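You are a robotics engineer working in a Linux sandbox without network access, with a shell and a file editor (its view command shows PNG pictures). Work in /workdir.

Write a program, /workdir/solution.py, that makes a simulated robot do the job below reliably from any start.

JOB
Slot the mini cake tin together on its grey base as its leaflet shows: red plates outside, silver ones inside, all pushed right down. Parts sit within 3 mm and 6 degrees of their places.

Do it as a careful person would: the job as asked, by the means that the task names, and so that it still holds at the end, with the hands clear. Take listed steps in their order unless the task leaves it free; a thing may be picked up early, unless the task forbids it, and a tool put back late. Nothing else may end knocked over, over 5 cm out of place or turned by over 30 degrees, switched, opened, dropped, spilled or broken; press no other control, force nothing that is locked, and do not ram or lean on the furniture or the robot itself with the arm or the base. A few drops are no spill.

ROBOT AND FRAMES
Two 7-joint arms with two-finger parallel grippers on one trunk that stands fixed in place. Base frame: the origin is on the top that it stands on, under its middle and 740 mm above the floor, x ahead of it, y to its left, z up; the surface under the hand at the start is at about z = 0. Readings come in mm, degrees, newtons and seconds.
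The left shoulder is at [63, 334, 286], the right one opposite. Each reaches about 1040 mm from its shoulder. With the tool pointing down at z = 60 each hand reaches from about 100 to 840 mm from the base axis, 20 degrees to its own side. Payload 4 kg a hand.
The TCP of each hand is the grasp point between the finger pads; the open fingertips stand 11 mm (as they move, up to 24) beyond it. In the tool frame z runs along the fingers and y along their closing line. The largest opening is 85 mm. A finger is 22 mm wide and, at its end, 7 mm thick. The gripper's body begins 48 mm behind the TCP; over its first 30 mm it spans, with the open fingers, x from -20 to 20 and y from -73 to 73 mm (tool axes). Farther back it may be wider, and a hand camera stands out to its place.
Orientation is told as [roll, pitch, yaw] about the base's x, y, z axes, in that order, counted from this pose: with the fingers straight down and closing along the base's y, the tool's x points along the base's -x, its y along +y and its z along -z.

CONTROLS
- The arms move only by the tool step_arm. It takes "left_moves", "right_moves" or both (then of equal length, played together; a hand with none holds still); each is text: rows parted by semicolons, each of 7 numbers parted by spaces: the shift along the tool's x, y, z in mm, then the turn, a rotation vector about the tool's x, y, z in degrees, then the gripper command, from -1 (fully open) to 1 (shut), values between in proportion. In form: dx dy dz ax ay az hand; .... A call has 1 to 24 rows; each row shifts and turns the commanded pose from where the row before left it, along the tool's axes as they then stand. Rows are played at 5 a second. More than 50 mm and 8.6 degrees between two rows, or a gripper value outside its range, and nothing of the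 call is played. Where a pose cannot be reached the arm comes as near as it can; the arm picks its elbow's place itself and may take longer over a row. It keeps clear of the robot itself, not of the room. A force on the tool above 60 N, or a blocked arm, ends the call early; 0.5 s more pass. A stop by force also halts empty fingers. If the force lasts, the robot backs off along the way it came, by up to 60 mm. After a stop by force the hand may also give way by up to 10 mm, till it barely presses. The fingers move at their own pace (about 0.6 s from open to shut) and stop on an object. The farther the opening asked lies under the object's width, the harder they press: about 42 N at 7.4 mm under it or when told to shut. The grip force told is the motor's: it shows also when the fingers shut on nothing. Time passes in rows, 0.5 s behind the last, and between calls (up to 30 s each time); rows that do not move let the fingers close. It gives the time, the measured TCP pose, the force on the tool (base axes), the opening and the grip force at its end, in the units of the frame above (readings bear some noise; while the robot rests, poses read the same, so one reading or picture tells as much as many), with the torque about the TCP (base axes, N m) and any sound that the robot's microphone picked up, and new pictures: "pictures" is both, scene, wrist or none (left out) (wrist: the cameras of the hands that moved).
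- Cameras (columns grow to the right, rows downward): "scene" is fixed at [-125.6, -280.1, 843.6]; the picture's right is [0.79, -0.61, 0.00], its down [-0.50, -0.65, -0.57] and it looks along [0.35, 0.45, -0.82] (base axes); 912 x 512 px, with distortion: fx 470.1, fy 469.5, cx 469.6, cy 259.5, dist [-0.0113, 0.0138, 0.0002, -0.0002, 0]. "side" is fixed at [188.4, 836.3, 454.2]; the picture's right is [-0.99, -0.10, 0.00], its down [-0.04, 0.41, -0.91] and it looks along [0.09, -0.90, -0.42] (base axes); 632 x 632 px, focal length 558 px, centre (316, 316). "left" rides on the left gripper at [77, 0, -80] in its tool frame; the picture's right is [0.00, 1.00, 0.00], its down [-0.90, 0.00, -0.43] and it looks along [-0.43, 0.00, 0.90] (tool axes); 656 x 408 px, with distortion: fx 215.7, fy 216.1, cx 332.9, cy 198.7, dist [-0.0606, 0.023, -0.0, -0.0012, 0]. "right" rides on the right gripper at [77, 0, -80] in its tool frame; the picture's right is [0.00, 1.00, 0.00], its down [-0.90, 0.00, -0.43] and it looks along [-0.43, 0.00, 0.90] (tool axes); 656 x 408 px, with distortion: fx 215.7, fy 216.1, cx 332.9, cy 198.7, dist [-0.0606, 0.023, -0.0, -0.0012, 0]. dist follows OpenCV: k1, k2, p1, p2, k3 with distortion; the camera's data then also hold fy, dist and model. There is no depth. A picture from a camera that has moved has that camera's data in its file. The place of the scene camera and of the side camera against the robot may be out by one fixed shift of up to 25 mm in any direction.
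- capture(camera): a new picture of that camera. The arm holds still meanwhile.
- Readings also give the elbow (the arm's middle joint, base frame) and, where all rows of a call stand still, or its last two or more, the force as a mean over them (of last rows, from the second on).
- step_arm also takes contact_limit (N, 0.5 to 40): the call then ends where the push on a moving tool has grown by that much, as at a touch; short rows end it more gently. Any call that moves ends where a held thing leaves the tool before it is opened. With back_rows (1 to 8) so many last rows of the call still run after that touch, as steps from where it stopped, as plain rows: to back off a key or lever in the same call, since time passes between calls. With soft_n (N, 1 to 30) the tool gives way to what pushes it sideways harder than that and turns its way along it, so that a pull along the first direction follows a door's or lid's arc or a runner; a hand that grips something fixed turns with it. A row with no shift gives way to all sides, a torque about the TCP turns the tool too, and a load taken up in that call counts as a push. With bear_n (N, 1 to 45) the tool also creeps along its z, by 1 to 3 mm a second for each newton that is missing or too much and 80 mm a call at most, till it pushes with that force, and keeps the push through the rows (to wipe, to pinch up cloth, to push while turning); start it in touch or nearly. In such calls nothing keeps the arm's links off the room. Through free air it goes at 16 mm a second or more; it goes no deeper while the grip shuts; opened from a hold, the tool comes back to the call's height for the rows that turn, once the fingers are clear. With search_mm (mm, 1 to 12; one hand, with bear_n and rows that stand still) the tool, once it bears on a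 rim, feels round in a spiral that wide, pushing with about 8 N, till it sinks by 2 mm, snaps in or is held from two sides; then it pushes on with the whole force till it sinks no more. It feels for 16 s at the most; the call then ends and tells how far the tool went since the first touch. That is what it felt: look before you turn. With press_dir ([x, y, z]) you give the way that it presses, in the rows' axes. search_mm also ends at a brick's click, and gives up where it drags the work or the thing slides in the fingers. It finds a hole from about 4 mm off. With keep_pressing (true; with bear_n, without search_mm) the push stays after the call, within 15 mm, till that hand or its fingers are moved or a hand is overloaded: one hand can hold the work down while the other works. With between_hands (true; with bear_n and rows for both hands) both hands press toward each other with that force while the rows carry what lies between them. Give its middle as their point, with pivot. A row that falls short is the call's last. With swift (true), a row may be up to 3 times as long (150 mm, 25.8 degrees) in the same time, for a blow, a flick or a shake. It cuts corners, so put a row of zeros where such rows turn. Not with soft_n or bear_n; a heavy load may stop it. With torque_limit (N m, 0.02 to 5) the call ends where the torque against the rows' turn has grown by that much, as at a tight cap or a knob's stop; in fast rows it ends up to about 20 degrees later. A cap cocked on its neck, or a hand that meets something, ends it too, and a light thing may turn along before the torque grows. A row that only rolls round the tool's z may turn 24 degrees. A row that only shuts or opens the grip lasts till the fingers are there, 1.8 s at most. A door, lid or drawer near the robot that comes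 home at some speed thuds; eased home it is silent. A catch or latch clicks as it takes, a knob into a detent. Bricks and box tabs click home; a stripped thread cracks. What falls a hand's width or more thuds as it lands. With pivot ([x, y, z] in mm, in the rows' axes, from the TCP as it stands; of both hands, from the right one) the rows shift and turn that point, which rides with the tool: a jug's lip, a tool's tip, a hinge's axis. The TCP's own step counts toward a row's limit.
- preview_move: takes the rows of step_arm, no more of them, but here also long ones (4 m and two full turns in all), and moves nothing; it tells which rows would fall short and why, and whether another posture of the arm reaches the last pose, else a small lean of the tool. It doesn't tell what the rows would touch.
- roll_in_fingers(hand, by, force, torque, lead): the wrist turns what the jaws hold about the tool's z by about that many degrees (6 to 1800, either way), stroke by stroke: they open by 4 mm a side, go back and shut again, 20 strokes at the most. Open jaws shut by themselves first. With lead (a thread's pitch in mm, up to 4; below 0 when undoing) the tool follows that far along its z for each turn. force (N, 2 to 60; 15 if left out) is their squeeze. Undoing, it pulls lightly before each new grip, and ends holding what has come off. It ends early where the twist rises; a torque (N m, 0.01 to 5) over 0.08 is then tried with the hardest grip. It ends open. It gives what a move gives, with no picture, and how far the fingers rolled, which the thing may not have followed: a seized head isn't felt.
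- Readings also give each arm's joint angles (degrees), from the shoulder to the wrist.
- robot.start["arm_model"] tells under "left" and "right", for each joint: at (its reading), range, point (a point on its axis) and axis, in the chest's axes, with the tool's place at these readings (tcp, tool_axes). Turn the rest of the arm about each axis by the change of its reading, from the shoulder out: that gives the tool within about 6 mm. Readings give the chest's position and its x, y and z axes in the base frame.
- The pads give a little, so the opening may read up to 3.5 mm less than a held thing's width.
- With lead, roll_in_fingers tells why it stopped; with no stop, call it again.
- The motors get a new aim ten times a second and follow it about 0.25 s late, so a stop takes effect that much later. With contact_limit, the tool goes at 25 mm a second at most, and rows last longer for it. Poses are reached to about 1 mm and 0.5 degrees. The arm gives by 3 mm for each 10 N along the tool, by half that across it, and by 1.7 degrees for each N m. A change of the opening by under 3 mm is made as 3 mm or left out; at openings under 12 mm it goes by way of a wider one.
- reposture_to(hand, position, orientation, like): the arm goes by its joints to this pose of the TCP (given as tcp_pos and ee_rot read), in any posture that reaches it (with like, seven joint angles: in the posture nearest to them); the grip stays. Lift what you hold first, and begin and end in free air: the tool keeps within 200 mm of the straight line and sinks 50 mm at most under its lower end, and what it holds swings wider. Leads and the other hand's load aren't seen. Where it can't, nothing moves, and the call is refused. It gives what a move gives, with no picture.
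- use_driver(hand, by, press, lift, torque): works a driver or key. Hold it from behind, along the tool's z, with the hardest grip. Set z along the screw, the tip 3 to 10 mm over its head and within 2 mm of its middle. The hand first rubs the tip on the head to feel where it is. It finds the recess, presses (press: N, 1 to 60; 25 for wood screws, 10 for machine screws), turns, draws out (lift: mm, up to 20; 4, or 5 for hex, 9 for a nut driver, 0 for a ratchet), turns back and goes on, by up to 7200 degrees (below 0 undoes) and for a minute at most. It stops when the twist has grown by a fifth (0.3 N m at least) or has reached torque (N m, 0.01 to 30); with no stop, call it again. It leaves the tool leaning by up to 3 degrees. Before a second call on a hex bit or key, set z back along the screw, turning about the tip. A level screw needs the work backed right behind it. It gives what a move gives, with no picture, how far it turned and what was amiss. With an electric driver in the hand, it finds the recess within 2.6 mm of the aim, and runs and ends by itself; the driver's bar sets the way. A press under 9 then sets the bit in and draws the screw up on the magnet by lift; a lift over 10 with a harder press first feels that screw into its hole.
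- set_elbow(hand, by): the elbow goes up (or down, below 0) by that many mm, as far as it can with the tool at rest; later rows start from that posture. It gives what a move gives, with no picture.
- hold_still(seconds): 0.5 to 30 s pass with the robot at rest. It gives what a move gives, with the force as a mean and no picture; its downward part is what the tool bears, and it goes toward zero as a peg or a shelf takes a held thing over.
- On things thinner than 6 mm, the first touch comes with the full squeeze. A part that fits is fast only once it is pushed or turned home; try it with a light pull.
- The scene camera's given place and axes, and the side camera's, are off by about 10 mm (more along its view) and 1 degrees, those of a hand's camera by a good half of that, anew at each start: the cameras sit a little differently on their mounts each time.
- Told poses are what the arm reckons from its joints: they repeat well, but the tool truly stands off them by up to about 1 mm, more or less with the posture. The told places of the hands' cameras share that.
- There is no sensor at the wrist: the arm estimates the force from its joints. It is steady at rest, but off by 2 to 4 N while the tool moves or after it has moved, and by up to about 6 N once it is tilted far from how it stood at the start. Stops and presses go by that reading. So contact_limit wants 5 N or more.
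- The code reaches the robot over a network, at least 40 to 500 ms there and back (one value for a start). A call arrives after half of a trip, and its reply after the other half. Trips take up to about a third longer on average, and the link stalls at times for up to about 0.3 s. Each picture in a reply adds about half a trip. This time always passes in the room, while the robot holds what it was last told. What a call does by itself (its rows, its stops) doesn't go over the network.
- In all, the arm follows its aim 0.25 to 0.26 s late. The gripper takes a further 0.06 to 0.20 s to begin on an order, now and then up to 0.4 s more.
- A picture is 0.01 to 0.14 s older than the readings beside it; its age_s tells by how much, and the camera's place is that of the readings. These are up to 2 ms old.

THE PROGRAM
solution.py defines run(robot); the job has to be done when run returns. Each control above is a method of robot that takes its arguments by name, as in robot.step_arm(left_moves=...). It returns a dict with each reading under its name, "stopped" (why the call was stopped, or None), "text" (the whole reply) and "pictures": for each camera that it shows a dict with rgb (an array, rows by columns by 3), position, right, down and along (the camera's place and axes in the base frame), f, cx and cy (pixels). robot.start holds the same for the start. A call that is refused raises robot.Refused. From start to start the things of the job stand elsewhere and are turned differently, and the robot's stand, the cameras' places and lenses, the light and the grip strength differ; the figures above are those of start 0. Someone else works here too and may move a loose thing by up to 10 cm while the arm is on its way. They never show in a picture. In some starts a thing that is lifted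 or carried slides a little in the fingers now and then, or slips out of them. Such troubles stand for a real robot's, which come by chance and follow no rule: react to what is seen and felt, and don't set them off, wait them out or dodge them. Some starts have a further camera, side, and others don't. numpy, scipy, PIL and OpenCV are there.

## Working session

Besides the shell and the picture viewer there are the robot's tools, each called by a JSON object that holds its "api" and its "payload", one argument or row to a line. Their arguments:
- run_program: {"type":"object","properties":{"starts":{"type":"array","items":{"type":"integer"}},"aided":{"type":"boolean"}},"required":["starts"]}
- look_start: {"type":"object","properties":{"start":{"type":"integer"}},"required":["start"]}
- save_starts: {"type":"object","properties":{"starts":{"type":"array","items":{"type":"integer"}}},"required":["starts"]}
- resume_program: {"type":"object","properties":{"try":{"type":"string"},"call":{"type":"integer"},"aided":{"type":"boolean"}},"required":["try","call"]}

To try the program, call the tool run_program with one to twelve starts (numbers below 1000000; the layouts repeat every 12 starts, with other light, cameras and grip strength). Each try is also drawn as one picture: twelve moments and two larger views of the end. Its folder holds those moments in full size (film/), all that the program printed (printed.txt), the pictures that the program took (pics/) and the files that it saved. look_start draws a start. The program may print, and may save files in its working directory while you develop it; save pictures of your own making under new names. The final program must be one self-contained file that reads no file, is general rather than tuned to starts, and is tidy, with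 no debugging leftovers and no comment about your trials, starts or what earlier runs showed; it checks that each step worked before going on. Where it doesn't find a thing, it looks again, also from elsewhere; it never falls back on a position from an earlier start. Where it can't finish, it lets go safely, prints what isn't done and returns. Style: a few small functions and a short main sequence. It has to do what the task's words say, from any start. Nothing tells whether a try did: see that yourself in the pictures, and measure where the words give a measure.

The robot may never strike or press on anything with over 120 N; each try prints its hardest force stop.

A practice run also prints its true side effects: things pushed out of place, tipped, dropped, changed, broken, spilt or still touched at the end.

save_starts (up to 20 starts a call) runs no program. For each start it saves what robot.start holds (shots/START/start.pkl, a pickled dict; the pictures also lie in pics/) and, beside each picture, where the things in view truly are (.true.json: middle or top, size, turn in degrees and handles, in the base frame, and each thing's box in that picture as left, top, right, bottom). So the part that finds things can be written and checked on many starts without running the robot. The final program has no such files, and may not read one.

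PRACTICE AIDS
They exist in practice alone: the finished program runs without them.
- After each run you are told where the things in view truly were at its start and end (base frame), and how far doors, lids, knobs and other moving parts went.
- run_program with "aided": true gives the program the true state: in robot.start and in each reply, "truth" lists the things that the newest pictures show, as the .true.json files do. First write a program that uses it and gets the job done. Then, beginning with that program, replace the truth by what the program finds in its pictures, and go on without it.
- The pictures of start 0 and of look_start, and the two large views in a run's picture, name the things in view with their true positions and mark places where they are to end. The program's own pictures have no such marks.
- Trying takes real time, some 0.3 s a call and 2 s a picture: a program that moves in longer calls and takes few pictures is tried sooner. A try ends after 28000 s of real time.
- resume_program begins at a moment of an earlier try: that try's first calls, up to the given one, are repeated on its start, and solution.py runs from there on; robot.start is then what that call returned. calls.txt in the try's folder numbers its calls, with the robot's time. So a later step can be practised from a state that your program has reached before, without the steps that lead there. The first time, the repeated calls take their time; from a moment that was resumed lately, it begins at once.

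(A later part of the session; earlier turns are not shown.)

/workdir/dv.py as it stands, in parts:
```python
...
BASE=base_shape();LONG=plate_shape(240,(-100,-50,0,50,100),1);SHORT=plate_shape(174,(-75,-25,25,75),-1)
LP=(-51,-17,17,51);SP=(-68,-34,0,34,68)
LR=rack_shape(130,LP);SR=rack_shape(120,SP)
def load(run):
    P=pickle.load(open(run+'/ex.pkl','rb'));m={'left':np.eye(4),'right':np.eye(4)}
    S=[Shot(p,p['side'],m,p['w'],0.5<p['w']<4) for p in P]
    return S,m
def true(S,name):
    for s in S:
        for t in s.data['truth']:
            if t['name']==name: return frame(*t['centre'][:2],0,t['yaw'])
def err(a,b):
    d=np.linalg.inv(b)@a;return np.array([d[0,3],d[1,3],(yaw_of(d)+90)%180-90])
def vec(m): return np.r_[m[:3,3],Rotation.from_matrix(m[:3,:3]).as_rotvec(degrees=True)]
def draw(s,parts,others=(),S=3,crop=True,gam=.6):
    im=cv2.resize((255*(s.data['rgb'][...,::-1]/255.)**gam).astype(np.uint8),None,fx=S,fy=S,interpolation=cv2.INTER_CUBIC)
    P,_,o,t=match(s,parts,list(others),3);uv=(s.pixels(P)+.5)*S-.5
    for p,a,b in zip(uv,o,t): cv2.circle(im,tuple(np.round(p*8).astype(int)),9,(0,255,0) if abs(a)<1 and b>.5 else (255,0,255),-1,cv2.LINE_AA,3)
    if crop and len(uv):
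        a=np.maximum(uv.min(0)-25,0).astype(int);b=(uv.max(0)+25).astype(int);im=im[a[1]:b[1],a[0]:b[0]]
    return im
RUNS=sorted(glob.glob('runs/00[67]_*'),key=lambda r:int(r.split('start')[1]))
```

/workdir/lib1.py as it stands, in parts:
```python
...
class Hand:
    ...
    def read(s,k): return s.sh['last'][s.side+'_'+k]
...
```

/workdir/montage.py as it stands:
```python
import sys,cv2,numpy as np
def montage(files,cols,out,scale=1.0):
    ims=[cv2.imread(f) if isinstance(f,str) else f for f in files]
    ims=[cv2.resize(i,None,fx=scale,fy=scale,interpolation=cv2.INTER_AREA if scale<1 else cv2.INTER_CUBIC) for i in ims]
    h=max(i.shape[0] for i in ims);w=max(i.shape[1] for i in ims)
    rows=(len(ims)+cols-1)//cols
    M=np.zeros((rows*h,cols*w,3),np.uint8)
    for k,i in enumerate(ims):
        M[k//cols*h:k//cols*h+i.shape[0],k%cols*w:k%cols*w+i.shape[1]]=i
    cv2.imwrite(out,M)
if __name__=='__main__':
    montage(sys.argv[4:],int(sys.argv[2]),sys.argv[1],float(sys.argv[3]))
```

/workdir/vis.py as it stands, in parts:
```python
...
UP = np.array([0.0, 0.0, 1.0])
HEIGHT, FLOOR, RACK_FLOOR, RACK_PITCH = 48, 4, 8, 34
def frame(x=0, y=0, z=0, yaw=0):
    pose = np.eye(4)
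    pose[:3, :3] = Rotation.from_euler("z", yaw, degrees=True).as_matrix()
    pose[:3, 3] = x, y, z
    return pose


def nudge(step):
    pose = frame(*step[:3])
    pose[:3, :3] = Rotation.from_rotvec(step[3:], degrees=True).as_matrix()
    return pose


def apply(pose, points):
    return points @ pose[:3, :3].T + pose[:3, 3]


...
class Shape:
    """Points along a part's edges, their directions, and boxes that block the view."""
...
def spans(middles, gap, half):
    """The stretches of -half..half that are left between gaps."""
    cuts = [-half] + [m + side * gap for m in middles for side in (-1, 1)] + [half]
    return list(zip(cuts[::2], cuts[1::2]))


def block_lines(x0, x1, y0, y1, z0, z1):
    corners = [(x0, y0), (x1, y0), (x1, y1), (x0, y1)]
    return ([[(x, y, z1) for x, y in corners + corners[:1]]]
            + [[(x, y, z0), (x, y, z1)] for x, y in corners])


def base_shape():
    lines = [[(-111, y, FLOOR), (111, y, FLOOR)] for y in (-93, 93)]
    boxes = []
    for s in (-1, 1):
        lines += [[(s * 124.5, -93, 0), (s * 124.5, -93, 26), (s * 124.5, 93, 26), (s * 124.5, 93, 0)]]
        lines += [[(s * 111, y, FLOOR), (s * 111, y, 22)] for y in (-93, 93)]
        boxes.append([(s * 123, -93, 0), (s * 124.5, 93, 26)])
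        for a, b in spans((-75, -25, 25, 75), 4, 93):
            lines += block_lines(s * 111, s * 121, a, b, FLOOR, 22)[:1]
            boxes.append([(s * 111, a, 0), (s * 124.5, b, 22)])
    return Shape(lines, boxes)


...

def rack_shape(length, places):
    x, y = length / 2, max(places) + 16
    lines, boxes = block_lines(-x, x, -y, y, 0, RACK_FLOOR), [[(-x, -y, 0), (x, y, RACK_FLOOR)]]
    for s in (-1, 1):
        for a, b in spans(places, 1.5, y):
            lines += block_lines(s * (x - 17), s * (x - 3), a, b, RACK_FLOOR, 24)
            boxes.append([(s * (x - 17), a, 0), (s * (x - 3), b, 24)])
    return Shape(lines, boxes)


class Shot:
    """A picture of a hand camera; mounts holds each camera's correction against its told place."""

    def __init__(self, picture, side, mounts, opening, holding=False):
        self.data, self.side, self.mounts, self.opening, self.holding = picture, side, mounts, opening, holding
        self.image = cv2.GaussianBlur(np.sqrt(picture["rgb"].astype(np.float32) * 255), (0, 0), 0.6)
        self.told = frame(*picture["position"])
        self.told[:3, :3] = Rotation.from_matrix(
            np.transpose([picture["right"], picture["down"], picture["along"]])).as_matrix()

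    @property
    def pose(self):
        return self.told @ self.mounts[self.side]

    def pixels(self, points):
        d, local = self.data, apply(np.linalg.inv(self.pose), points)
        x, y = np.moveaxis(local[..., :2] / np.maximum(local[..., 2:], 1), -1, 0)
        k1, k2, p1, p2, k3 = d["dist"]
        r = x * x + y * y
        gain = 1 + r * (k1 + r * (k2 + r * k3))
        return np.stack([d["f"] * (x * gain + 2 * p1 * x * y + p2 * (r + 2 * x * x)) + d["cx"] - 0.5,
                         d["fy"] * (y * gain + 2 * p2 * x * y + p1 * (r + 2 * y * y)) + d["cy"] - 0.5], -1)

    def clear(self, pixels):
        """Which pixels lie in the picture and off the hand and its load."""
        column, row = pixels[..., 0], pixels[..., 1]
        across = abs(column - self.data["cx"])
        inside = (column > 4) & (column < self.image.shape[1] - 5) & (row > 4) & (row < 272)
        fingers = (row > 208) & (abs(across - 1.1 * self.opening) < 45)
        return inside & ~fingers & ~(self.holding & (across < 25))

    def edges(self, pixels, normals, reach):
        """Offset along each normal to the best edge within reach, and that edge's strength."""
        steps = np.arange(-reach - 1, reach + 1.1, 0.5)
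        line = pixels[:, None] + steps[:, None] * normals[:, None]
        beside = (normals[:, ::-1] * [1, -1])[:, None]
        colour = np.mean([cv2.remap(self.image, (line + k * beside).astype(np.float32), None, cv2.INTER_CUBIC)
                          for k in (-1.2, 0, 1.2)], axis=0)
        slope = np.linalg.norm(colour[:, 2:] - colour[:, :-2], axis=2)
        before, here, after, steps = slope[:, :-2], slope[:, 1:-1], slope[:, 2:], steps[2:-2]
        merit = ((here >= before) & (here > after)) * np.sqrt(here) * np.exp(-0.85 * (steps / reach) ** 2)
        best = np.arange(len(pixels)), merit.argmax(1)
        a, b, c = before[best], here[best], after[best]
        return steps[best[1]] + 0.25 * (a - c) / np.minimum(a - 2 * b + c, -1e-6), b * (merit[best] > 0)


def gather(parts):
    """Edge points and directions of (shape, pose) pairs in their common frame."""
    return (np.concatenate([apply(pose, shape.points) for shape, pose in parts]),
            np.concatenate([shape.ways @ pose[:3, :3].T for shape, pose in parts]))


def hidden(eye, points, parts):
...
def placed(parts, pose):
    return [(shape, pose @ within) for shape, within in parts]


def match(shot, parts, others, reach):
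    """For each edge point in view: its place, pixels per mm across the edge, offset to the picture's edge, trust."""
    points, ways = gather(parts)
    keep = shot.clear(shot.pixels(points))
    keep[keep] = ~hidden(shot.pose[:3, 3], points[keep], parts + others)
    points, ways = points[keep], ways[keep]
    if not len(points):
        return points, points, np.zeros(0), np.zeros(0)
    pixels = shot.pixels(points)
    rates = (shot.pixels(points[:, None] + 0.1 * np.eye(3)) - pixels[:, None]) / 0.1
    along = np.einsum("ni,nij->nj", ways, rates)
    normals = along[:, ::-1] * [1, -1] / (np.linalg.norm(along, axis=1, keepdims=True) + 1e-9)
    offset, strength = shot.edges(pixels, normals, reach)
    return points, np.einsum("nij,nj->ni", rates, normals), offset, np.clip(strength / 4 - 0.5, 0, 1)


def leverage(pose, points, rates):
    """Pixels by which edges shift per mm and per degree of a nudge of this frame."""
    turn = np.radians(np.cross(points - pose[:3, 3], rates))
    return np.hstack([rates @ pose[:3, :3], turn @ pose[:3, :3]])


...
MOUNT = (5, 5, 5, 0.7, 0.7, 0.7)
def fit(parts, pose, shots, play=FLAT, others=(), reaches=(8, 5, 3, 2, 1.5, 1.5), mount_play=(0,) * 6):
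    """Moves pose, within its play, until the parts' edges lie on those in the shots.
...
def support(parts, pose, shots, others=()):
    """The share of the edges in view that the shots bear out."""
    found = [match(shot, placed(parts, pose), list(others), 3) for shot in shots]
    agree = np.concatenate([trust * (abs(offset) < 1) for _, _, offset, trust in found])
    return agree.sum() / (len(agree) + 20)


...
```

```bash
cd /workdir
cat > t3.py <<'E'
from dv import *
rng=np.random.default_rng(0)
for r in RUNS:
    S,m=load(r);T=true(S,'cake tin base')
    parts=[(BASE,np.eye(4))];ps={}
    for side in m:
        c=[s for s in S if s.side==side and s.data['tag'] in('cal',)]
        out=[]
        for k in range(12):
            g=T@frame(*rng.normal(0,7,2),0,rng.normal(0,1))
            m[side]=nudge(rng.normal(size=6)*MOUNT*.6)
            p=fit(parts,g,c,reaches=(16,12,8,6,4,3,2,1.5),mount_play=MOUNT)
            out.append((support(parts,p,c),p,m[side]))
        s,p,m[side]=max(out,key=lambda o:o[0])
        p=ps[side]=fit(parts,p,c,reaches=(2,1.5,1.5),mount_play=MOUNT)
        print(r[9:],side[0],round(s,2),err(p,T),vec(m[side]))
    pickle.dump((m,ps),open(r+'/cal.pkl','wb'))
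E
python t3.py
cat >> dv.py <<'E'
def loadc(r):
    S,m=load(r);mm,ps=pickle.load(open(r+'/cal.pkl','rb'));m.update(mm);return S,m,ps
def rackparts(s,long,T):
    """true content of the rack in this shot"""
    P=LP if long else SP;out=[(LR if long else SR,np.eye(4))]
    for t in s.data['truth']:
        if t['name'].startswith('long tin' if long else 'short tin') and abs(t['centre'][2]-32)<2:
            d=apply(np.linalg.inv(T),np.array(t['centre'],float))
            if abs(d[0])<20 and abs(d[1])<80: out.append((LONG if long else SHORT,frame(0,min(P,key=lambda p:abs(p-d[1])),32)))
    return out
E
python - <<'E'
from dv import *
S,m,ps=loadc('runs/007_start8');ims=[]
for side,name in(('left','long plate rack'),('right','short plate rack')):
    c=[s for s in S if s.side==side and s.data['tag']=='rack']
    T=true(S,name)
    for s in (c[0],c[-1]):
        parts=rackparts(s,side=='left',T);p=fit(parts,T,[s]);print(err(p,T),support(parts,p,[s]))
        ims.append(draw(s,placed(parts,p),S=4))
montage(ims,2,'v/a.png')
E
```

```text
start2 l 0.93 [-0.15 -0.97 -0.54] [-0.15 -1.57 -0.71  0.09  0.23  0.53]
start2 r 0.88 [-1.41  0.57  0.43] [-5.29  6.45  2.57  0.15  0.39  0.19]
start4 l 0.95 [-0.85 -0.93 -0.36] [-1.    3.08  4.65  0.12 -0.6   0.27]
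start4 r 0.9 [-0.64  0.09 -0.18] [ 3.91  2.47  4.12 -0.15 -0.42  0.15]
start5 l 0.89 [1.21 0.8  0.2 ] [ 3.49  0.44  3.18 -0.12  0.11 -0.48]
start5 r 0.91 [0.62 0.92 0.4 ] [ 5.65  0.84  8.11 -0.87  0.49 -0.53]
start6 l 0.93 [0.35 0.28 0.49] [-3.59 -9.37  4.79 -0.48  0.08  0.23]
start6 r 0.93 [ 1.04 -0.59  0.19] [-3.46 -2.87  3.87 -0.43 -0.46 -0.12]
start7 l 0.97 [ 0.66 -0.12  0.17] [-2.56  5.6   1.54 -0.39  0.37 -0.34]
start7 r 0.95 [-0.18 -0.04 -0.06] [-0.65 -1.72  2.5   0.26 -0.04  0.31]
start8 l 0.95 [-0.14  1.31 -0.42] [-0.89 -0.15 11.99  0.07 -0.67  0.11]
start8 r 0.95 [ 0.3   0.71 -0.36] [ 0.9   0.04  6.87 -0.39  0.15 -0.29]
start9 l 0.9 [-0.27 -0.64  0.74] [ 2.19  3.82  4.68  0.12  0.55 -0.02]
start9 r 0.96 [-0.73 -0.5   0.63] [-0.04 -1.51  5.46 -0.41 -0.38 -0.11]
start10 l 0.94 [-0.09  0.63  0.33] [ 3.36  1.11 -1.42  0.23  0.35 -0.38]
start10 r 0.94 [-0.11  0.68  0.82] [ 1.53 -5.14 -7.72 -0.41  0.1  -0.65]
start11 l 0.94 [-0.99 -0.42  0.55] [-2.2   4.03 -6.53  0.25  0.21 -0.13]
start11 r 0.95 [-0.96  0.26  0.15] [-0.9   0.68 -2.99 -0.29 -0.24 -0.44]
start12 l 0.95 [-0.61  0.34 -0.16] [ 1.11 -2.15  7.8   0.24 -0.61  0.67]
start12 r 0.93 [0.67 0.75 0.61] [ 2.38  0.17 -6.37 -0.25  0.28  0.07]
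start13 l 0.96 [0.97 0.41 0.12] [-1.54 -2.86  2.44  0.11  0.15 -0.09]
start13 r 0.95 [-0.37 -0.03  0.06] [  0.4   -1.26 -11.01  -0.17  -0.27   0.25]
start15 l 0.92 [2.02 0.31 0.49] [ 0.7  -4.65 -7.01  0.    0.45 -0.36]
start15 r 0.92 [ 1.32 -0.18  0.76] [ 2.03  2.65  3.55 -0.3   0.48 -0.16]
[0.4  0.31 0.03] 0.75975674
[ 0.94  0.74 -0.22] 0.6861193
[0.5  0.54 0.47] 0.8079118
[ 0.98 -0.2   0.4 ] 0.6477575
```

View /workdir/v/a.png

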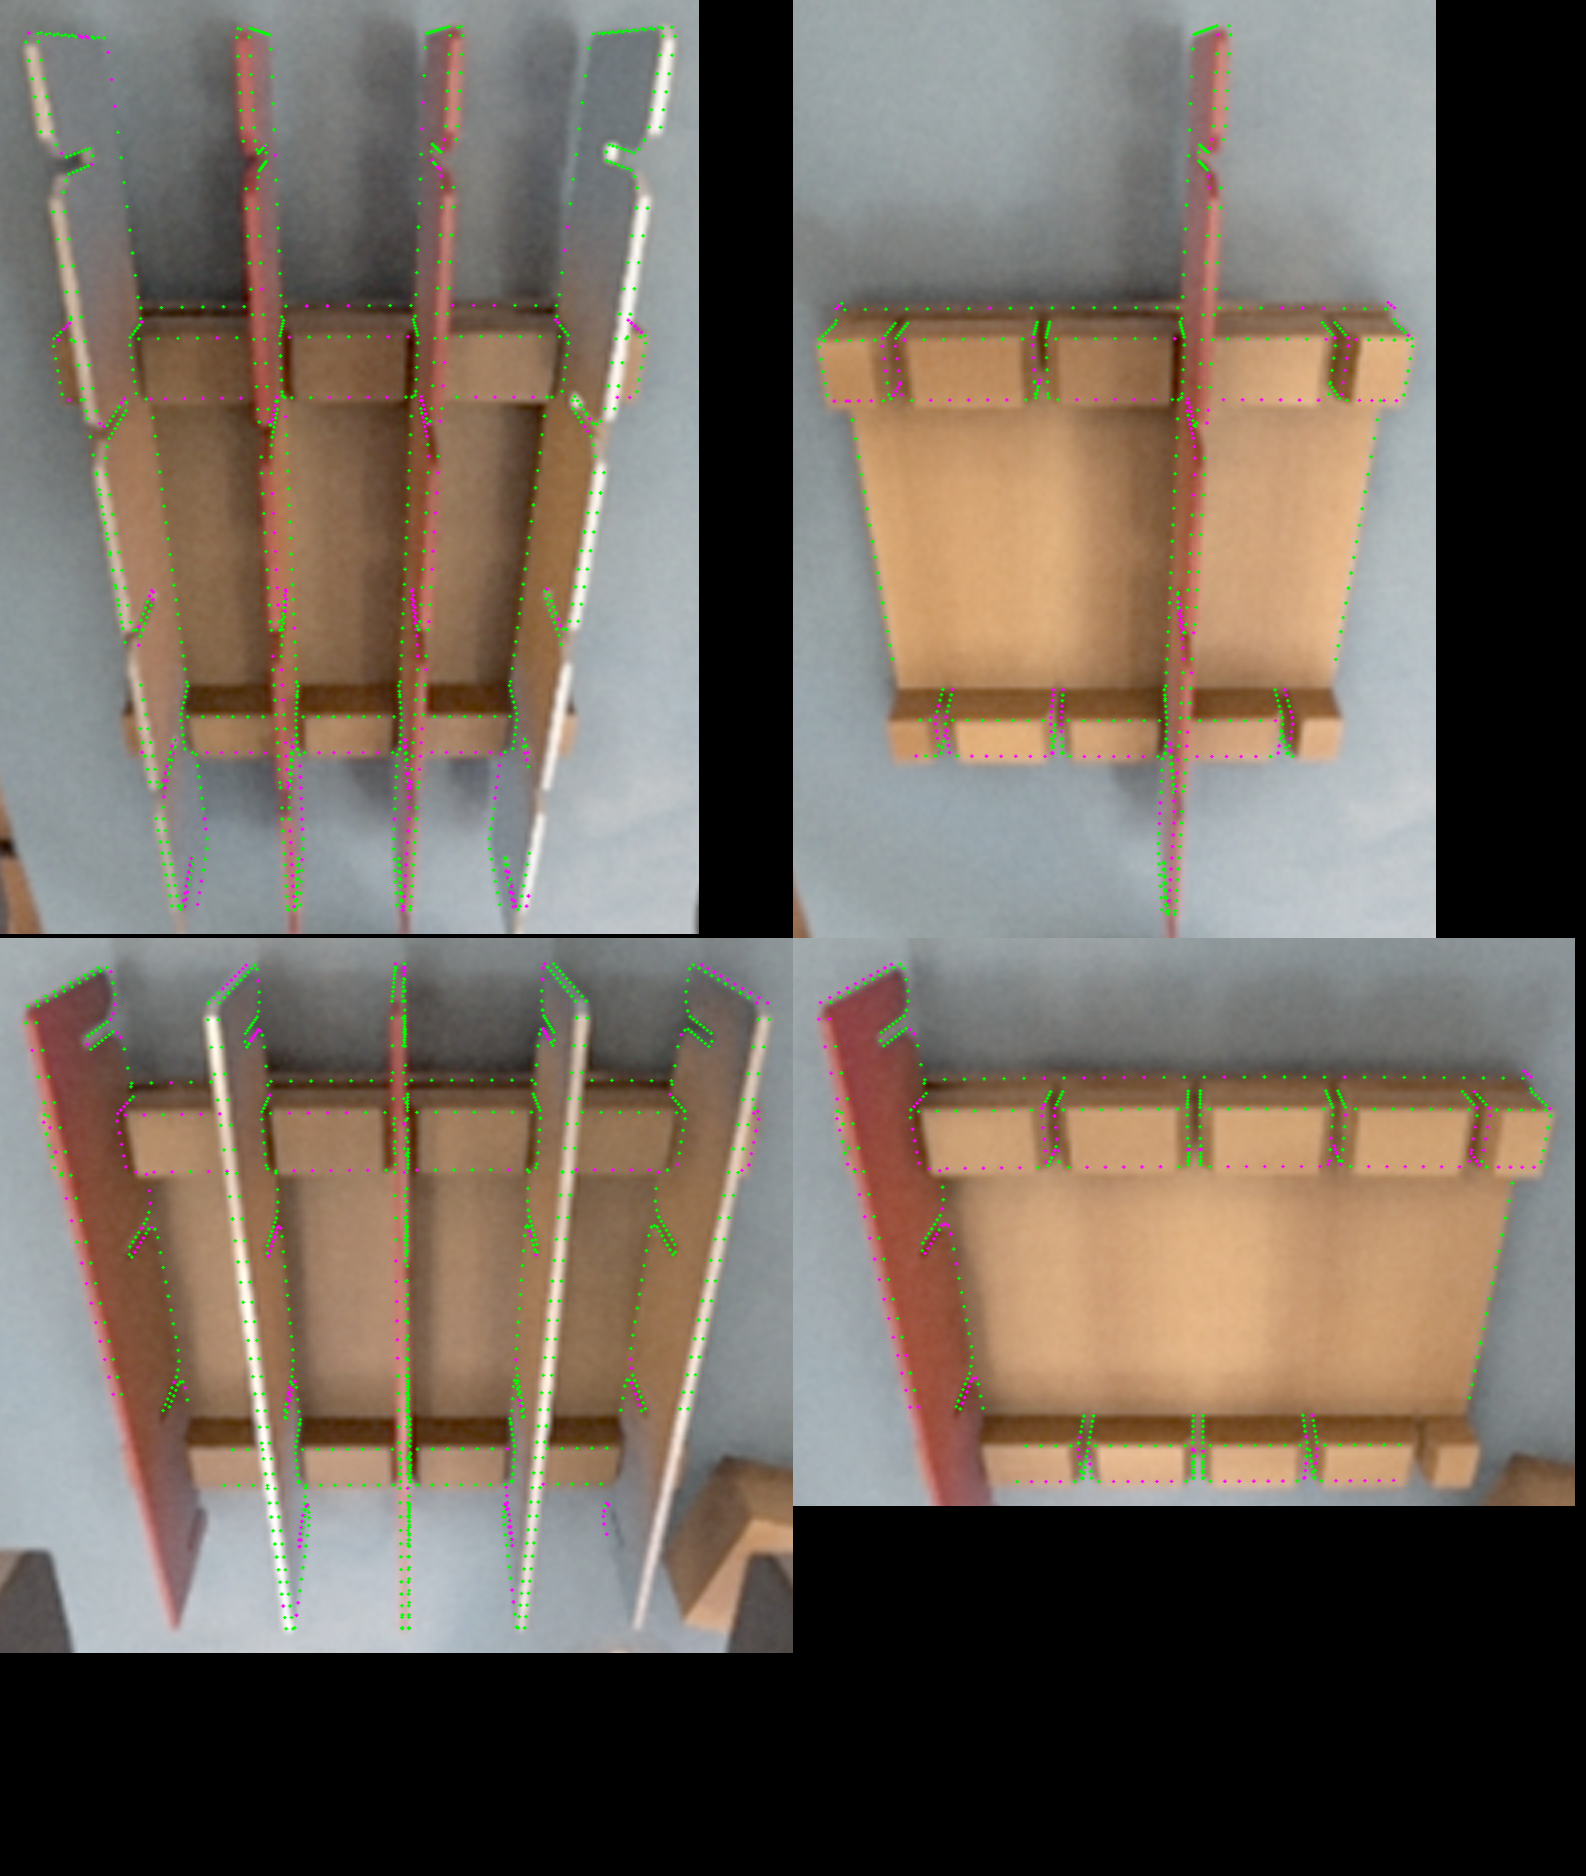

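```bash
cd /workdir; cat > t4.py <<'E'
from dv import *
data=[]
for r in RUNS[::2]:
    S,m,ps=loadc(r)
    for side,name in(('left','long plate rack'),('right','short plate rack')):
        c=[s for s in S if s.side==side and s.data['tag']=='rack'];T=true(S,name)
        data.append((side=='left',c[-1],rackparts(c[-1],side=='left',T),T))
        d=[np.round(apply(np.linalg.inv(T),np.array(t['centre'],float))[0],0) for t in c[0].data['truth'] if t['name'].startswith(name[:5]) and 'tin' in t['name'] and t['centre'][2]>30]
        print(r[9:],side,np.array(d))
def shape(length,places,a,b,g,e,top,f):
    x,y=length/2,max(places)+16
    lines,boxes=block_lines(-x,x,-y,y,0,f),[[(-x,-y,0),(x,y,f)]]
    for s in(-1,1):
        for u,v in spans(places,g,y-e):
            lines+=block_lines(s*(x-a),s*(x-b),u,v,f,top)[:1]+[[(s*(x-k),u,f),(s*(x-k),v,f)] for k in (a,b)];boxes.append([(s*(x-a),u,0),(s*(x-b),v,top)])
    return Shape(lines,boxes)
def score(p):
    sh={True:shape(130,LP,*p),False:shape(120,SP,*p)};out=[]
    for long,s,parts,T in data:
        parts=[(sh[long],np.eye(4))]+parts[1:];q=fit(parts,T,[s],reaches=(3,2,1.5))
        _,_,o,t=match(s,placed(parts[:1],q),placed(parts[1:],q),3);out.append(np.mean(t*np.exp(-(o/.7)**2)))
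    return np.mean(out)
p=np.array([18,2,3,0,24,8.])
for it in range(2):
    for i in range(6):
        c=[p+np.eye(6)[i]*d for d in(-1.5,-1,-.5,0,.5,1,1.5)];sc=[score(q) for q in c];p=c[int(np.argmax(sc))];print(i,p,np.array(sc))
E
python t4.py
```

```text
start2 left [0. 0. 0. 0.]
start2 right [ 0. -0.  0. -0.  0.]
start5 left [ 0.  1. -1. -0.]
start5 right [ 0.  0.  0.  1. -0.]
start7 left [ 0.  0. -0.  1.]
start7 right [ 0. -1. -0. -1. -1.]
start9 left [0. 0. 0. 0.]
start9 right [ 0.  0. -1. -0. -1.]
start11 left [-0.  1.  0.  0.]
start11 right [-0. -1. -0. -1. -0.]
start13 left [ 0.  0. -0. -0.]
start13 right [-0.  0.  1.  0.  1.]
0 [18.  2.  3.  0. 24.  8.] [0.52 0.57 0.62 0.64 0.57 0.49 0.44]
1 [18.  2.  3.  0. 24.  8.] [0.48 0.54 0.63 0.64 0.56 0.47 0.42]
2 [18.  2.  4.  0. 24.  8.] [0.6  0.59 0.63 0.64 0.69 0.76 0.75]
3 [18.   2.   4.  -0.5 24.   8. ] [0.74 0.75 0.76 0.76 0.75 0.75 0.74]
4 [18.   2.   4.  -0.5 24.   8. ] [0.65 0.7  0.74 0.76 0.76 0.73 0.68]
5 [18.   2.   4.  -0.5 24.   9. ] [0.68 0.71 0.74 0.76 0.78 0.78 0.76]
0 [18.   2.   4.  -0.5 24.   9. ] [0.58 0.64 0.73 0.78 0.72 0.62 0.56]
1 [18.   2.   4.  -0.5 24.   9. ] [0.61 0.68 0.77 0.78 0.7  0.59 0.54]
2 [18.   2.   4.  -0.5 24.   9. ] [0.65 0.67 0.7  0.78 0.77 0.68 0.64]
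3 [18.   2.   4.  -0.5 24.   9. ] [0.75 0.76 0.77 0.78 0.78 0.76 0.76]
4 [18.   2.   4.  -0.5 24.5  9. ] [0.62 0.68 0.74 0.78 0.8  0.78 0.75]
5 [18.   2.   4.  -0.5 24.5  9. ] [0.73 0.76 0.78 0.8  0.79 0.76 0.72]
```

```bash
cd /workdir; cp vis.py vis_old.py; python - <<'E'
s=open('vis.py').read()
a=s.index('def rack_shape');b=s.index('class Shot')
s=s[:a]+'''def rack_shape(length, places):
    x, y = length / 2, max(places) + 16
    lines, boxes = [rectangle(-x, x, -y, y, RACK_FLOOR)], [[(-x, -y, 0), (x, y, RACK_FLOOR)]]
    for s in (-1, 1):
        for a, b in spans(places, 4, y):
            lines += [rectangle(s * (x - 18), s * (x - 2), a, b, z) for z in (RACK_FLOOR, 24)]
            boxes.append([(s * (x - 18), a, 0), (s * (x - 2), b, 24)])
    return Shape(lines, boxes)


'''+s[b:]
a=s.index('def block_lines');b=s.index('def base_shape')
s=s[:a]+'''def rectangle(x0, x1, y0, y1, z):
    return [(x0, y0, z), (x1, y0, z), (x1, y1, z), (x0, y1, z), (x0, y0, z)]


'''+s[b:]
s=s.replace("lines += block_lines(s * 111, s * 121, a, b, FLOOR, 22)[:1]","lines.append(rectangle(s * 111, s * 121, a, b, 22))")
a=s.index('class Shot');b=s.index('    def pixels')
s=s[:a]+'''class Shot:
    """A picture of a hand camera, whose told place is corrected by its mount."""

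    def __init__(self, picture, mount, opening, holding):
        self.data, self.opening, self.holding = picture, opening, holding
        self.image = cv2.GaussianBlur(np.sqrt(picture["rgb"].astype(np.float32) * 255), (0, 0), 0.6)
        self.told = frame(*picture["position"])
        self.told[:3, :3] = Rotation.from_matrix(
            np.transpose([picture["right"], picture["down"], picture["along"]])).as_matrix()
        self.pose = self.told @ mount

    def nudged(self, step):
        shot = copy.copy(self)
        shot.pose = self.pose @ nudge(step)
        return shot

'''+s[b:]
a=s.index('FLAT =')
s='import copy\nfrom collections import namedtuple\n\n'+s[:a]+'''ON_TABLE = np.array([20, 20, 0, 0, 0, 10])
LOOSE_MOUNT = np.array([5, 5, 5, 0.7, 0.7, 0.7])
FIXED = np.zeros(6)
Fit = namedtuple("Fit", "support pose shots")


def support(parts, shot, others=()):
    """The share of the edges in view that the shot bears out."""
    _, _, offset, trust = match(shot, parts, list(others), 3)
    return (trust * (abs(offset) < 1)).sum() / (len(offset) + 0.05 * len(gather(parts)[0]))


def fit(parts, pose, shots, play=ON_TABLE, mount_play=FIXED, others=(), reach=8):
    """Moves the pose and the camera's mount, each within its play, until the parts' edges lie on the shots'."""
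    play, total = np.r_[play, mount_play], np.zeros(12)
    for reach in np.geomspace(reach, 1.5, 7):
        found = [match(shot, placed(parts, pose), list(others), reach) for shot in shots]
        slopes = play * np.vstack([np.hstack([leverage(pose, points, rates), -leverage(shot.pose, points, rates)])
                                   for shot, (points, rates, _, _) in zip(shots, found)])
        offset, trust = (np.concatenate([f[i] for f in found]) for i in (2, 3))
        step = np.zeros(12)
        for _ in range(6):
            weight = trust / (1 + ((offset - slopes @ step) / (reach / 3)) ** 2)
            step = np.linalg.solve(slopes.T @ (weight[:, None] * slopes) + np.eye(12),
                                   slopes.T @ (weight * offset) - total)
        total += step
        pose = pose @ nudge((step * play)[:6])
        shots = [shot.nudged((step * play)[6:]) for shot in shots]
    return Fit(min(support(placed(parts, pose), shot, others) for shot in shots), pose, shots)


CELL, RIM = 4, 42


def edge_map(shot, grid, height):
    """How clearly the shot shows an edge at this height, for 18 directions and each cell of the table."""
    pixels = shot.pixels(np.dstack([grid, np.full(grid.shape[:2], height)])).clip(-9, 9999)
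    plan = cv2.remap(shot.image, pixels.astype(np.float32), None, cv2.INTER_LINEAR)
    gx, gy = cv2.Sobel(plan, -1, 0, 1) / 8, cv2.Sobel(plan, -1, 1, 0) / 8
    xx, yy, xy = (gx * gx).sum(2), (gy * gy).sum(2), (gx * gy).sum(2)
    size = np.sqrt(xx + yy)
    size = shot.clear(pixels) * size / (size + 5)
    bins = np.round(np.arctan2(-2 * xy, yy - xx) / np.radians(20))
    layers = (size * (abs((bins - i + 9) % 18 - 9) <= 1) for i in range(18))
    return np.array([cv2.dilate(layer, np.ones((3, 3)))[::2, ::2] for layer in layers])


def guesses(parts, shot, yaw, count=5):
    """The likeliest poses under the camera and within a quarter turn of yaw, by the parts' level edges."""
    points, ways = gather(parts)
    level = (abs(ways[:, 2]) < 0.1) & ~hidden(1e4 * UP, points, parts)
    points, ways = (a[level][::max(1, level.sum() // 160)] for a in (points, ways))
    cells = int(1.3 * shot.pose[2, 3] / CELL)
    ticks = np.arange(-2 * (cells + RIM), 2 * (cells + RIM)) * CELL / 2
    grid = np.dstack(np.meshgrid(ticks, ticks, indexing="ij")) + shot.pose[:2, 3]
    heights = np.round(points[:, 2] / 4) * 4
    maps = {height: edge_map(shot, grid, height) for height in set(heights)}
    yaws = yaw + np.arange(-90, 90, 2)
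    score = np.zeros((len(yaws), 2 * cells, 2 * cells), np.float32)
    for total, turn in zip(score, yaws):
        corners = np.round(apply(frame(yaw=turn), points)[:, :2] / CELL).astype(int) + RIM
        bins = np.round((np.degrees(np.arctan2(ways[:, 1], ways[:, 0])) + turn) / 10).astype(int) % 18
        for (i, j), way, height in zip(corners, bins, heights):
            total += maps[height][way, i:i + 2 * cells, j:j + 2 * cells]
    for _ in range(count):
        k, i, j = np.unravel_index(score.argmax(), score.shape)
        yield frame(*grid[2 * (i + RIM), 2 * (j + RIM)], 0, yaws[k])
        score[max(k - 4, 0):k + 5, max(i - 2, 0):i + 3, max(j - 2, 0):j + 3] = 0
'''
open('vis.py','w').write(s)
s=open('dv.py').read()
a=s.index('def load(');b=s.index('def true')
s=s[:a]+'''def load(run,cal=True):
    P=pickle.load(open(run+'/ex.pkl','rb'));m={'left':np.eye(4),'right':np.eye(4)}
    if cal: m=pickle.load(open(run+'/cal.pkl','rb'))[0]
    S=[Shot(p,m[p['side']],p['w'],0.5<p['w']<4) for p in P]
    for s in S: s.side=s.data['side'];s.tag=s.data['tag']
    return S
'''+s[b:]
a=s.index('def loadc');b=s.index('def rackparts')
s=s[:a]+s[b:]
open('dv.py','w').write(s)
E
cat > t5.py <<'E'
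from dv import *
import time
for r in RUNS:
    S=load(r,False);T=true(S,'cake tin base');t=time.time();parts=[(BASE,np.eye(4))]
    s=S[0];G=[fit(parts,g,[s],mount_play=LOOSE_MOUNT) for g in guesses(parts,s,0)];b=max(G,key=lambda f:f.support)
    print(r[9:],'base',np.array([g.support for g in G]),err(b.pose,T),round(time.time()-t,1))
    S=load(r)
    for name,shape,pl,P in(('long plate rack',LR,LONG,LP),('short plate rack',SR,SHORT,SP)):
        parts=[(shape,np.eye(4))]+[(pl,frame(0,p,32)) for p in P];T=true(S,name)
        for s in S[:2]:
            t=time.time();G=[fit(parts,g,[s]) for g in guesses(parts,s,0)];b=max(G,key=lambda f:f.support)
            print('      ',name[:5],s.side[0],np.array([g.support for g in G]),err(b.pose,T),round(time.time()-t,1))
E
python t5.py
```

```text
start2 base [0.76 0.51 0.54 0.57 0.76] [ 2.15  1.8  -0.24] 1.0
       long  l [0.68 0.47 0.68 0.53 0.42] [ 0.81 -0.38 -0.8 ] 1.8
       long  r [0.41 0.45 0.32 0.38 0.29] [ -98.78 -519.47   -5.14] 1.6
       short l [0.51 0.51 0.5  0.46 0.49] [ 52.5  490.98   4.02] 1.8
       short r [0.6  0.42 0.46 0.37 0.34] [-1.7  -1.04  0.1 ] 1.7
start4 base [0.44 0.43 0.37 0.49 0.41] [ 154.22 -284.15  -64.72] 1.1
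       long  l [0.75 0.5  0.75 0.53 0.33] [ 1.41  1.27 -0.29] 1.7
       long  r [0.42 0.41 0.39 0.37 0.2 ] [  40.96 -532.46   -9.57] 1.7
       short l [0.45 0.53 0.36 0.46 0.44] [-117.96  519.18    9.5 ] 1.8
       short r [0.73 0.43 0.41 0.45 0.54] [ 0.39 -0.4   0.44] 1.8
start5 base [0.39 0.42 0.38 0.46 0.38] [-445.95  129.84  -12.58] 1.5
       long  l [0.6  0.46 0.59 0.42 0.38] [ 0.58 -2.27  0.37] 3.8
       long  r [0.49 0.48 0.46 0.49 0.38] [  21.4  -560.17    6.15] 2.1
       short l [0.49 0.5  0.48 0.47 0.47] [ 19.76 556.19  -4.5 ] 3.9
       short r [0.73 0.58 0.38 0.46 0.47] [-0.22 -1.85  1.21] 2.2
start6 base [0.8  0.59 0.47 0.42 0.45] [2.22 4.92 0.43] 0.9
       long  l [0.73 0.58 0.59 0.62 0.52] [-0.04 -1.01  0.23] 1.8
       long  r [0.51 0.53 0.46 0.51 0.42] [ 137.31 -492.36  -25.73] 1.8
       short l [0.52 0.53 0.54 0.52 0.51] [-341.96  384.7    26.25] 1.9
       short r [0.7  0.49 0.54 0.51 0.57] [-0.85  0.2   0.21] 1.9
start7 base [0.75 0.44 0.38 0.42 0.68] [ 7.11 -3.62 -0.5 ] 0.9
       long  l [0.73 0.73 0.54 0.5  0.43] [ 0.89 -0.87 -0.16] 1.9
       long  r [0.24 0.31 0.25 0.21 0.22] [  26.94 -587.85   16.07] 1.8
       short l [0.48 0.57 0.53 0.45 0.44] [150.55 532.81 -17.19] 2.0
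       short r [0.27 0.26 0.25 0.25 0.36] [  -1.25 -102.08   -0.56] 3.6
start8 base [0.47 0.61 0.42 0.37 0.37] [18.28 10.34 -1.04] 2.2
       long  l [0.68 0.53 0.68 0.53 0.44] [0.42 0.62 0.11] 3.6
       long  r [0.47 0.46 0.37 0.44 0.45] [  86.12 -558.92   15.39] 2.8
       short l [0.46 0.51 0.41 0.5  0.45] [ 67.01 561.51 -15.13] 2.5
       short r [0.76 0.6  0.51 0.45 0.54] [0.59 0.9  0.46] 1.9
start9 base [0.74 0.73 0.59 0.34 0.58] [-7.25  6.31  0.56] 1.0
       long  l [0.57 0.46 0.5  0.47 0.42] [-0.19  0.31  1.01] 1.8
       long  r [0.19 0.18 0.18 0.19 0.2 ] [ 229.14 -222.76  -66.69] 1.8
       short l [0.45 0.48 0.45 0.48 0.4 ] [227.76 427.6  -38.18] 2.0
       short r [0.25 0.25 0.23 0.2  0.21] [ -4.52 -59.28 -11.88] 1.9
start10 base [0.86 0.35 0.56 0.34 0.33] [-7.5   1.93 -0.05] 1.3
       long  l [0.23 0.48 0.28 0.29 0.22] [ 0.94 31.37  0.86] 1.8
       long  r [0.39 0.43 0.44 0.4  0.37] [ 249.23 -446.9     4.96] 2.3
       short l [0.25 0.28 0.26 0.23 0.25] [-278.36  901.79  -72.17] 2.2
       short r [0.6  0.41 0.39 0.49 0.41] [ 1.25 -0.63  1.02] 2.3
start11 base [0.85 0.37 0.35 0.34 0.35] [-1.16  3.04  0.25] 2.1
       long  l [0.54 0.74 0.35 0.38 0.37] [-1.2  -0.84  0.45] 3.7
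       long  r [0.6  0.5  0.53 0.49 0.6 ] [ 208.83 -483.02    7.3 ] 2.8
       short l [0.35 0.44 0.39 0.44 0.35] [-143.57  503.25   -6.61] 2.2
       short r [0.73 0.6  0.54 0.47 0.74] [-1.31  0.64  0.02] 2.0
start12 base [0.86 0.33 0.4  0.38 0.39] [ 2.57 -1.54  0.77] 1.0
       long  l [0.55 0.53 0.72 0.5  0.48] [ 0.55  1.52 -0.65] 1.9
       long  r [0.45 0.42 0.22 0.48 0.38] [-181.3  -477.58  -43.53] 1.8
       short l [0.51 0.47 0.55 0.49 0.46] [-213.87  468.98   43.27] 2.1
       short r [0.58 0.37 0.42 0.27 0.42] [ 0.79 -0.72  0.12] 2.4
start13 base [0.87 0.54 0.4  0.42 0.46] [ 0.09 -1.02 -0.01] 1.1
       long  l [0.56 0.73 0.42 0.43 0.51] [ 0.18 -1.29  0.2 ] 2.4
       long  r [0.47 0.45 0.5  0.36 0.37] [ -32.9  -495.39    0.87] 2.6
       short l [0.37 0.46 0.34 0.3  0.51] [ 41.42 458.15  -0.65] 2.4
       short r [0.52 0.64 0.42 0.52 0.47] [-0.21 -1.08 -0.12] 2.3
start15 base [0.82 0.41 0.39 0.31 0.35] [ 9.05 -0.95  0.08] 2.2
       long  l [0.75 0.57 0.51 0.48 0.56] [-0.55 -1.61  0.99] 2.1
       long  r [0.52 0.48 0.46 0.51 0.38] [  66.44 -455.81   -3.49] 1.9
       short l [0.47 0.48 0.45 0.36 0.46] [-99.5  414.34   5.05] 2.0
       short r [0.75 0.61 0.53 0.45 0.51] [-2.36 -0.35  0.52] 2.0
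```

```bash
cd /workdir; python - <<'E'
s=open('vis.py').read()
a=s.index('    def edges');b=s.index('def gather')
s=s[:a]+'''    def edges(self, pixels, normals, reach):
        """Offset along each normal to the best edge across it within reach, and that edge's strength."""
        steps = np.arange(-reach - 1, reach + 1.1, 0.5)
        line = pixels[:, None] + steps[:, None] * normals[:, None]
        beside = (normals[:, ::-1] * [1, -1])[:, None]
        lanes = [cv2.remap(self.image, (line + k * beside).astype(np.float32), None, cv2.INTER_CUBIC)
                 for k in (-1.2, 0, 1.2)]
        colour = np.mean(lanes, axis=0)
        slope = np.linalg.norm(colour[:, 2:] - colour[:, :-2], axis=2)
        before, here, after, steps = slope[:, :-2], slope[:, 1:-1], slope[:, 2:], steps[2:-2]
        strength = np.maximum(here - SKEW * np.linalg.norm(lanes[2] - lanes[0], axis=2)[:, 2:-2], 0)
        merit = ((here >= before) & (here > after)) * np.sqrt(strength) * np.exp(-0.85 * (steps / reach) ** 2)
        best = np.arange(len(pixels)), merit.argmax(1)
        a, b, c = before[best], here[best], after[best]
        return steps[best[1]] + 0.25 * (a - c) / np.minimum(a - 2 * b + c, -1e-6), strength[best] * (merit[best] > 0)


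'''+s[b:]
s=s.replace("UP = np","SKEW=1.0;T0=0.3;T1=3\nUP = np").replace("np.clip(strength / 4 - 0.5, 0, 1)","np.clip(strength / T1 - T0, 0, 1)")
s=s.replace('''    return np.array([cv2.dilate(layer, np.ones((3, 3)))[::2, ::2] for layer in layers])
''','''    layers = np.array([cv2.dilate(layer, np.ones((3, 3)))[::2, ::2] for layer in layers])
    return layers - CH*np.array([cv2.blur(layer, (BL, BL)) for layer in layers]) - CM*layers.mean(0)
''').replace("CELL, RIM = 4, 42","CELL, RIM = 4, 42\nCH,BL,CM=1,9,0")
open('vis.py','w').write(s)
E
cat > t6.py <<'E'
from dv import *
import vis
cases=[]
for r in RUNS:
    S=load(r,False);cases.append(('base',r,S[0],[(BASE,np.eye(4))],true(S,'cake tin base')))
    S=load(r)
    for k,(name,shape,pl,P) in enumerate((('long plate rack',LR,LONG,LP),('short plate rack',SR,SHORT,SP))):
        cases.append((name[:5],r,S[k],[(shape,np.eye(4))]+[(pl,frame(0,p,32)) for p in P],true(S,name)))
for cfg in((0,9,0),(1,9,0),(1,15,0),(0,9,1),(.5,11,1),(.7,11,.5),(0,9,2)):
    vis.CH,vis.BL,vis.CM=cfg;out={}
    for n,r,s,parts,T in cases:
        e=[np.abs(err(g,T)) for g in guesses(parts,s,0,12)]
        ok=[i for i,x in enumerate(e) if x[0]<(14 if n=='base' else 6) and x[1]<(14 if n=='base' else 6) and x[2]<4]
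        out.setdefault(n,[]).append(ok[0] if ok else 99)
    print(cfg,out)
E
python t6.py
```

```text
(0, 9, 0) {'base': [0, 10, 5, 0, 0, 0, 0, 0, 0, 0, 0, 0], 'long ': [0, 0, 0, 0, 0, 0, 0, 99, 1, 2, 1, 0], 'short': [0, 0, 0, 0, 8, 0, 99, 99, 0, 99, 1, 0]}
(1, 9, 0) {'base': [0, 0, 0, 0, 0, 1, 0, 0, 0, 0, 0, 0], 'long ': [0, 0, 0, 0, 0, 0, 0, 4, 0, 2, 2, 0], 'short': [0, 0, 1, 0, 0, 0, 99, 99, 0, 99, 0, 0]}
(1, 15, 0) {'base': [0, 0, 0, 0, 0, 1, 0, 0, 0, 0, 0, 0], 'long ': [0, 0, 0, 0, 0, 0, 0, 10, 1, 1, 1, 0], 'short': [0, 0, 0, 0, 0, 0, 99, 99, 0, 99, 0, 0]}
(0, 9, 1) {'base': [0, 0, 0, 0, 0, 0, 0, 0, 0, 0, 0, 0], 'long ': [0, 0, 0, 0, 0, 0, 0, 99, 1, 2, 1, 0], 'short': [0, 0, 1, 0, 4, 0, 99, 99, 0, 0, 1, 0]}
(0.5, 11, 1) {'base': [0, 0, 0, 0, 0, 0, 0, 0, 0, 0, 0, 0], 'long ': [0, 0, 0, 0, 0, 0, 0, 99, 3, 99, 2, 0], 'short': [0, 1, 1, 0, 5, 0, 99, 99, 0, 99, 0, 0]}
(0.7, 11, 0.5) {'base': [0, 0, 0, 0, 0, 1, 0, 0, 0, 0, 0, 0], 'long ': [0, 0, 0, 0, 0, 0, 0, 10, 1, 3, 1, 0], 'short': [0, 0, 1, 0, 2, 0, 99, 99, 0, 99, 0, 0]}
(0, 9, 2) {'base': [0, 0, 0, 99, 1, 99, 1, 1, 7, 1, 1, 0], 'long ': [0, 99, 1, 0, 0, 0, 99, 99, 99, 1, 99, 4], 'short': [99, 99, 2, 1, 99, 99, 99, 99, 99, 99, 7, 0]}
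```

```bash
cd /workdir; python - <<'E'
from dv import *
ims=[]
for r,k in(('007_start9',1),('007_start10',1),('007_start12',1),('007_start10',0)):
    S=load('runs/'+r);name,shape,pl,P=(('long plate rack',LR,LONG,LP),('short plate rack',SR,SHORT,SP))[k]
    parts=[(shape,np.eye(4))]+[(pl,frame(0,p,32)) for p in P];T=true(S,name)
    f=fit(parts,T,[S[k]]);print(f.support,T[:2,3],err(f.pose,T),[err(g,T) for g in guesses(parts,S[k],0,3)])
    ims.append(draw(S[k],placed(parts,f.pose),S=2,crop=False)[:600,250:1050])
montage(ims,2,'v/a.png')
E
```

```text
0.5189388 [ 226. -200.] [-1.53  0.04  0.47] [array([288.16, 124.01,  71.  ]), array([228.13, 146.54,  75.  ]), array([223.45, 131.24,  73.  ])]
0.42025372 [ 345. -253.] [ 1.15 -0.51  0.95] [array([ 2.53, -2.05,  4.  ]), array([ -2.56, -35.84,   0.  ]), array([22.92, -1.8 ,  2.  ])]
0.41198298 [ 267. -188.] [ 0.89 -0.25 -0.17] [array([ 0.77, -4.21,  4.  ]), array([  4.87, -72.44,   2.  ]), array([  6.47, -36.7 ,   2.  ])]
0.57365495 [229. 262.] [ 1.3  -1.74  0.47] [array([ 260.57, -102.92,  -70.  ]), array([ 37.06, 357.3 , -52.  ]), array([ 267.18, -125.99,  -68.  ])]
```

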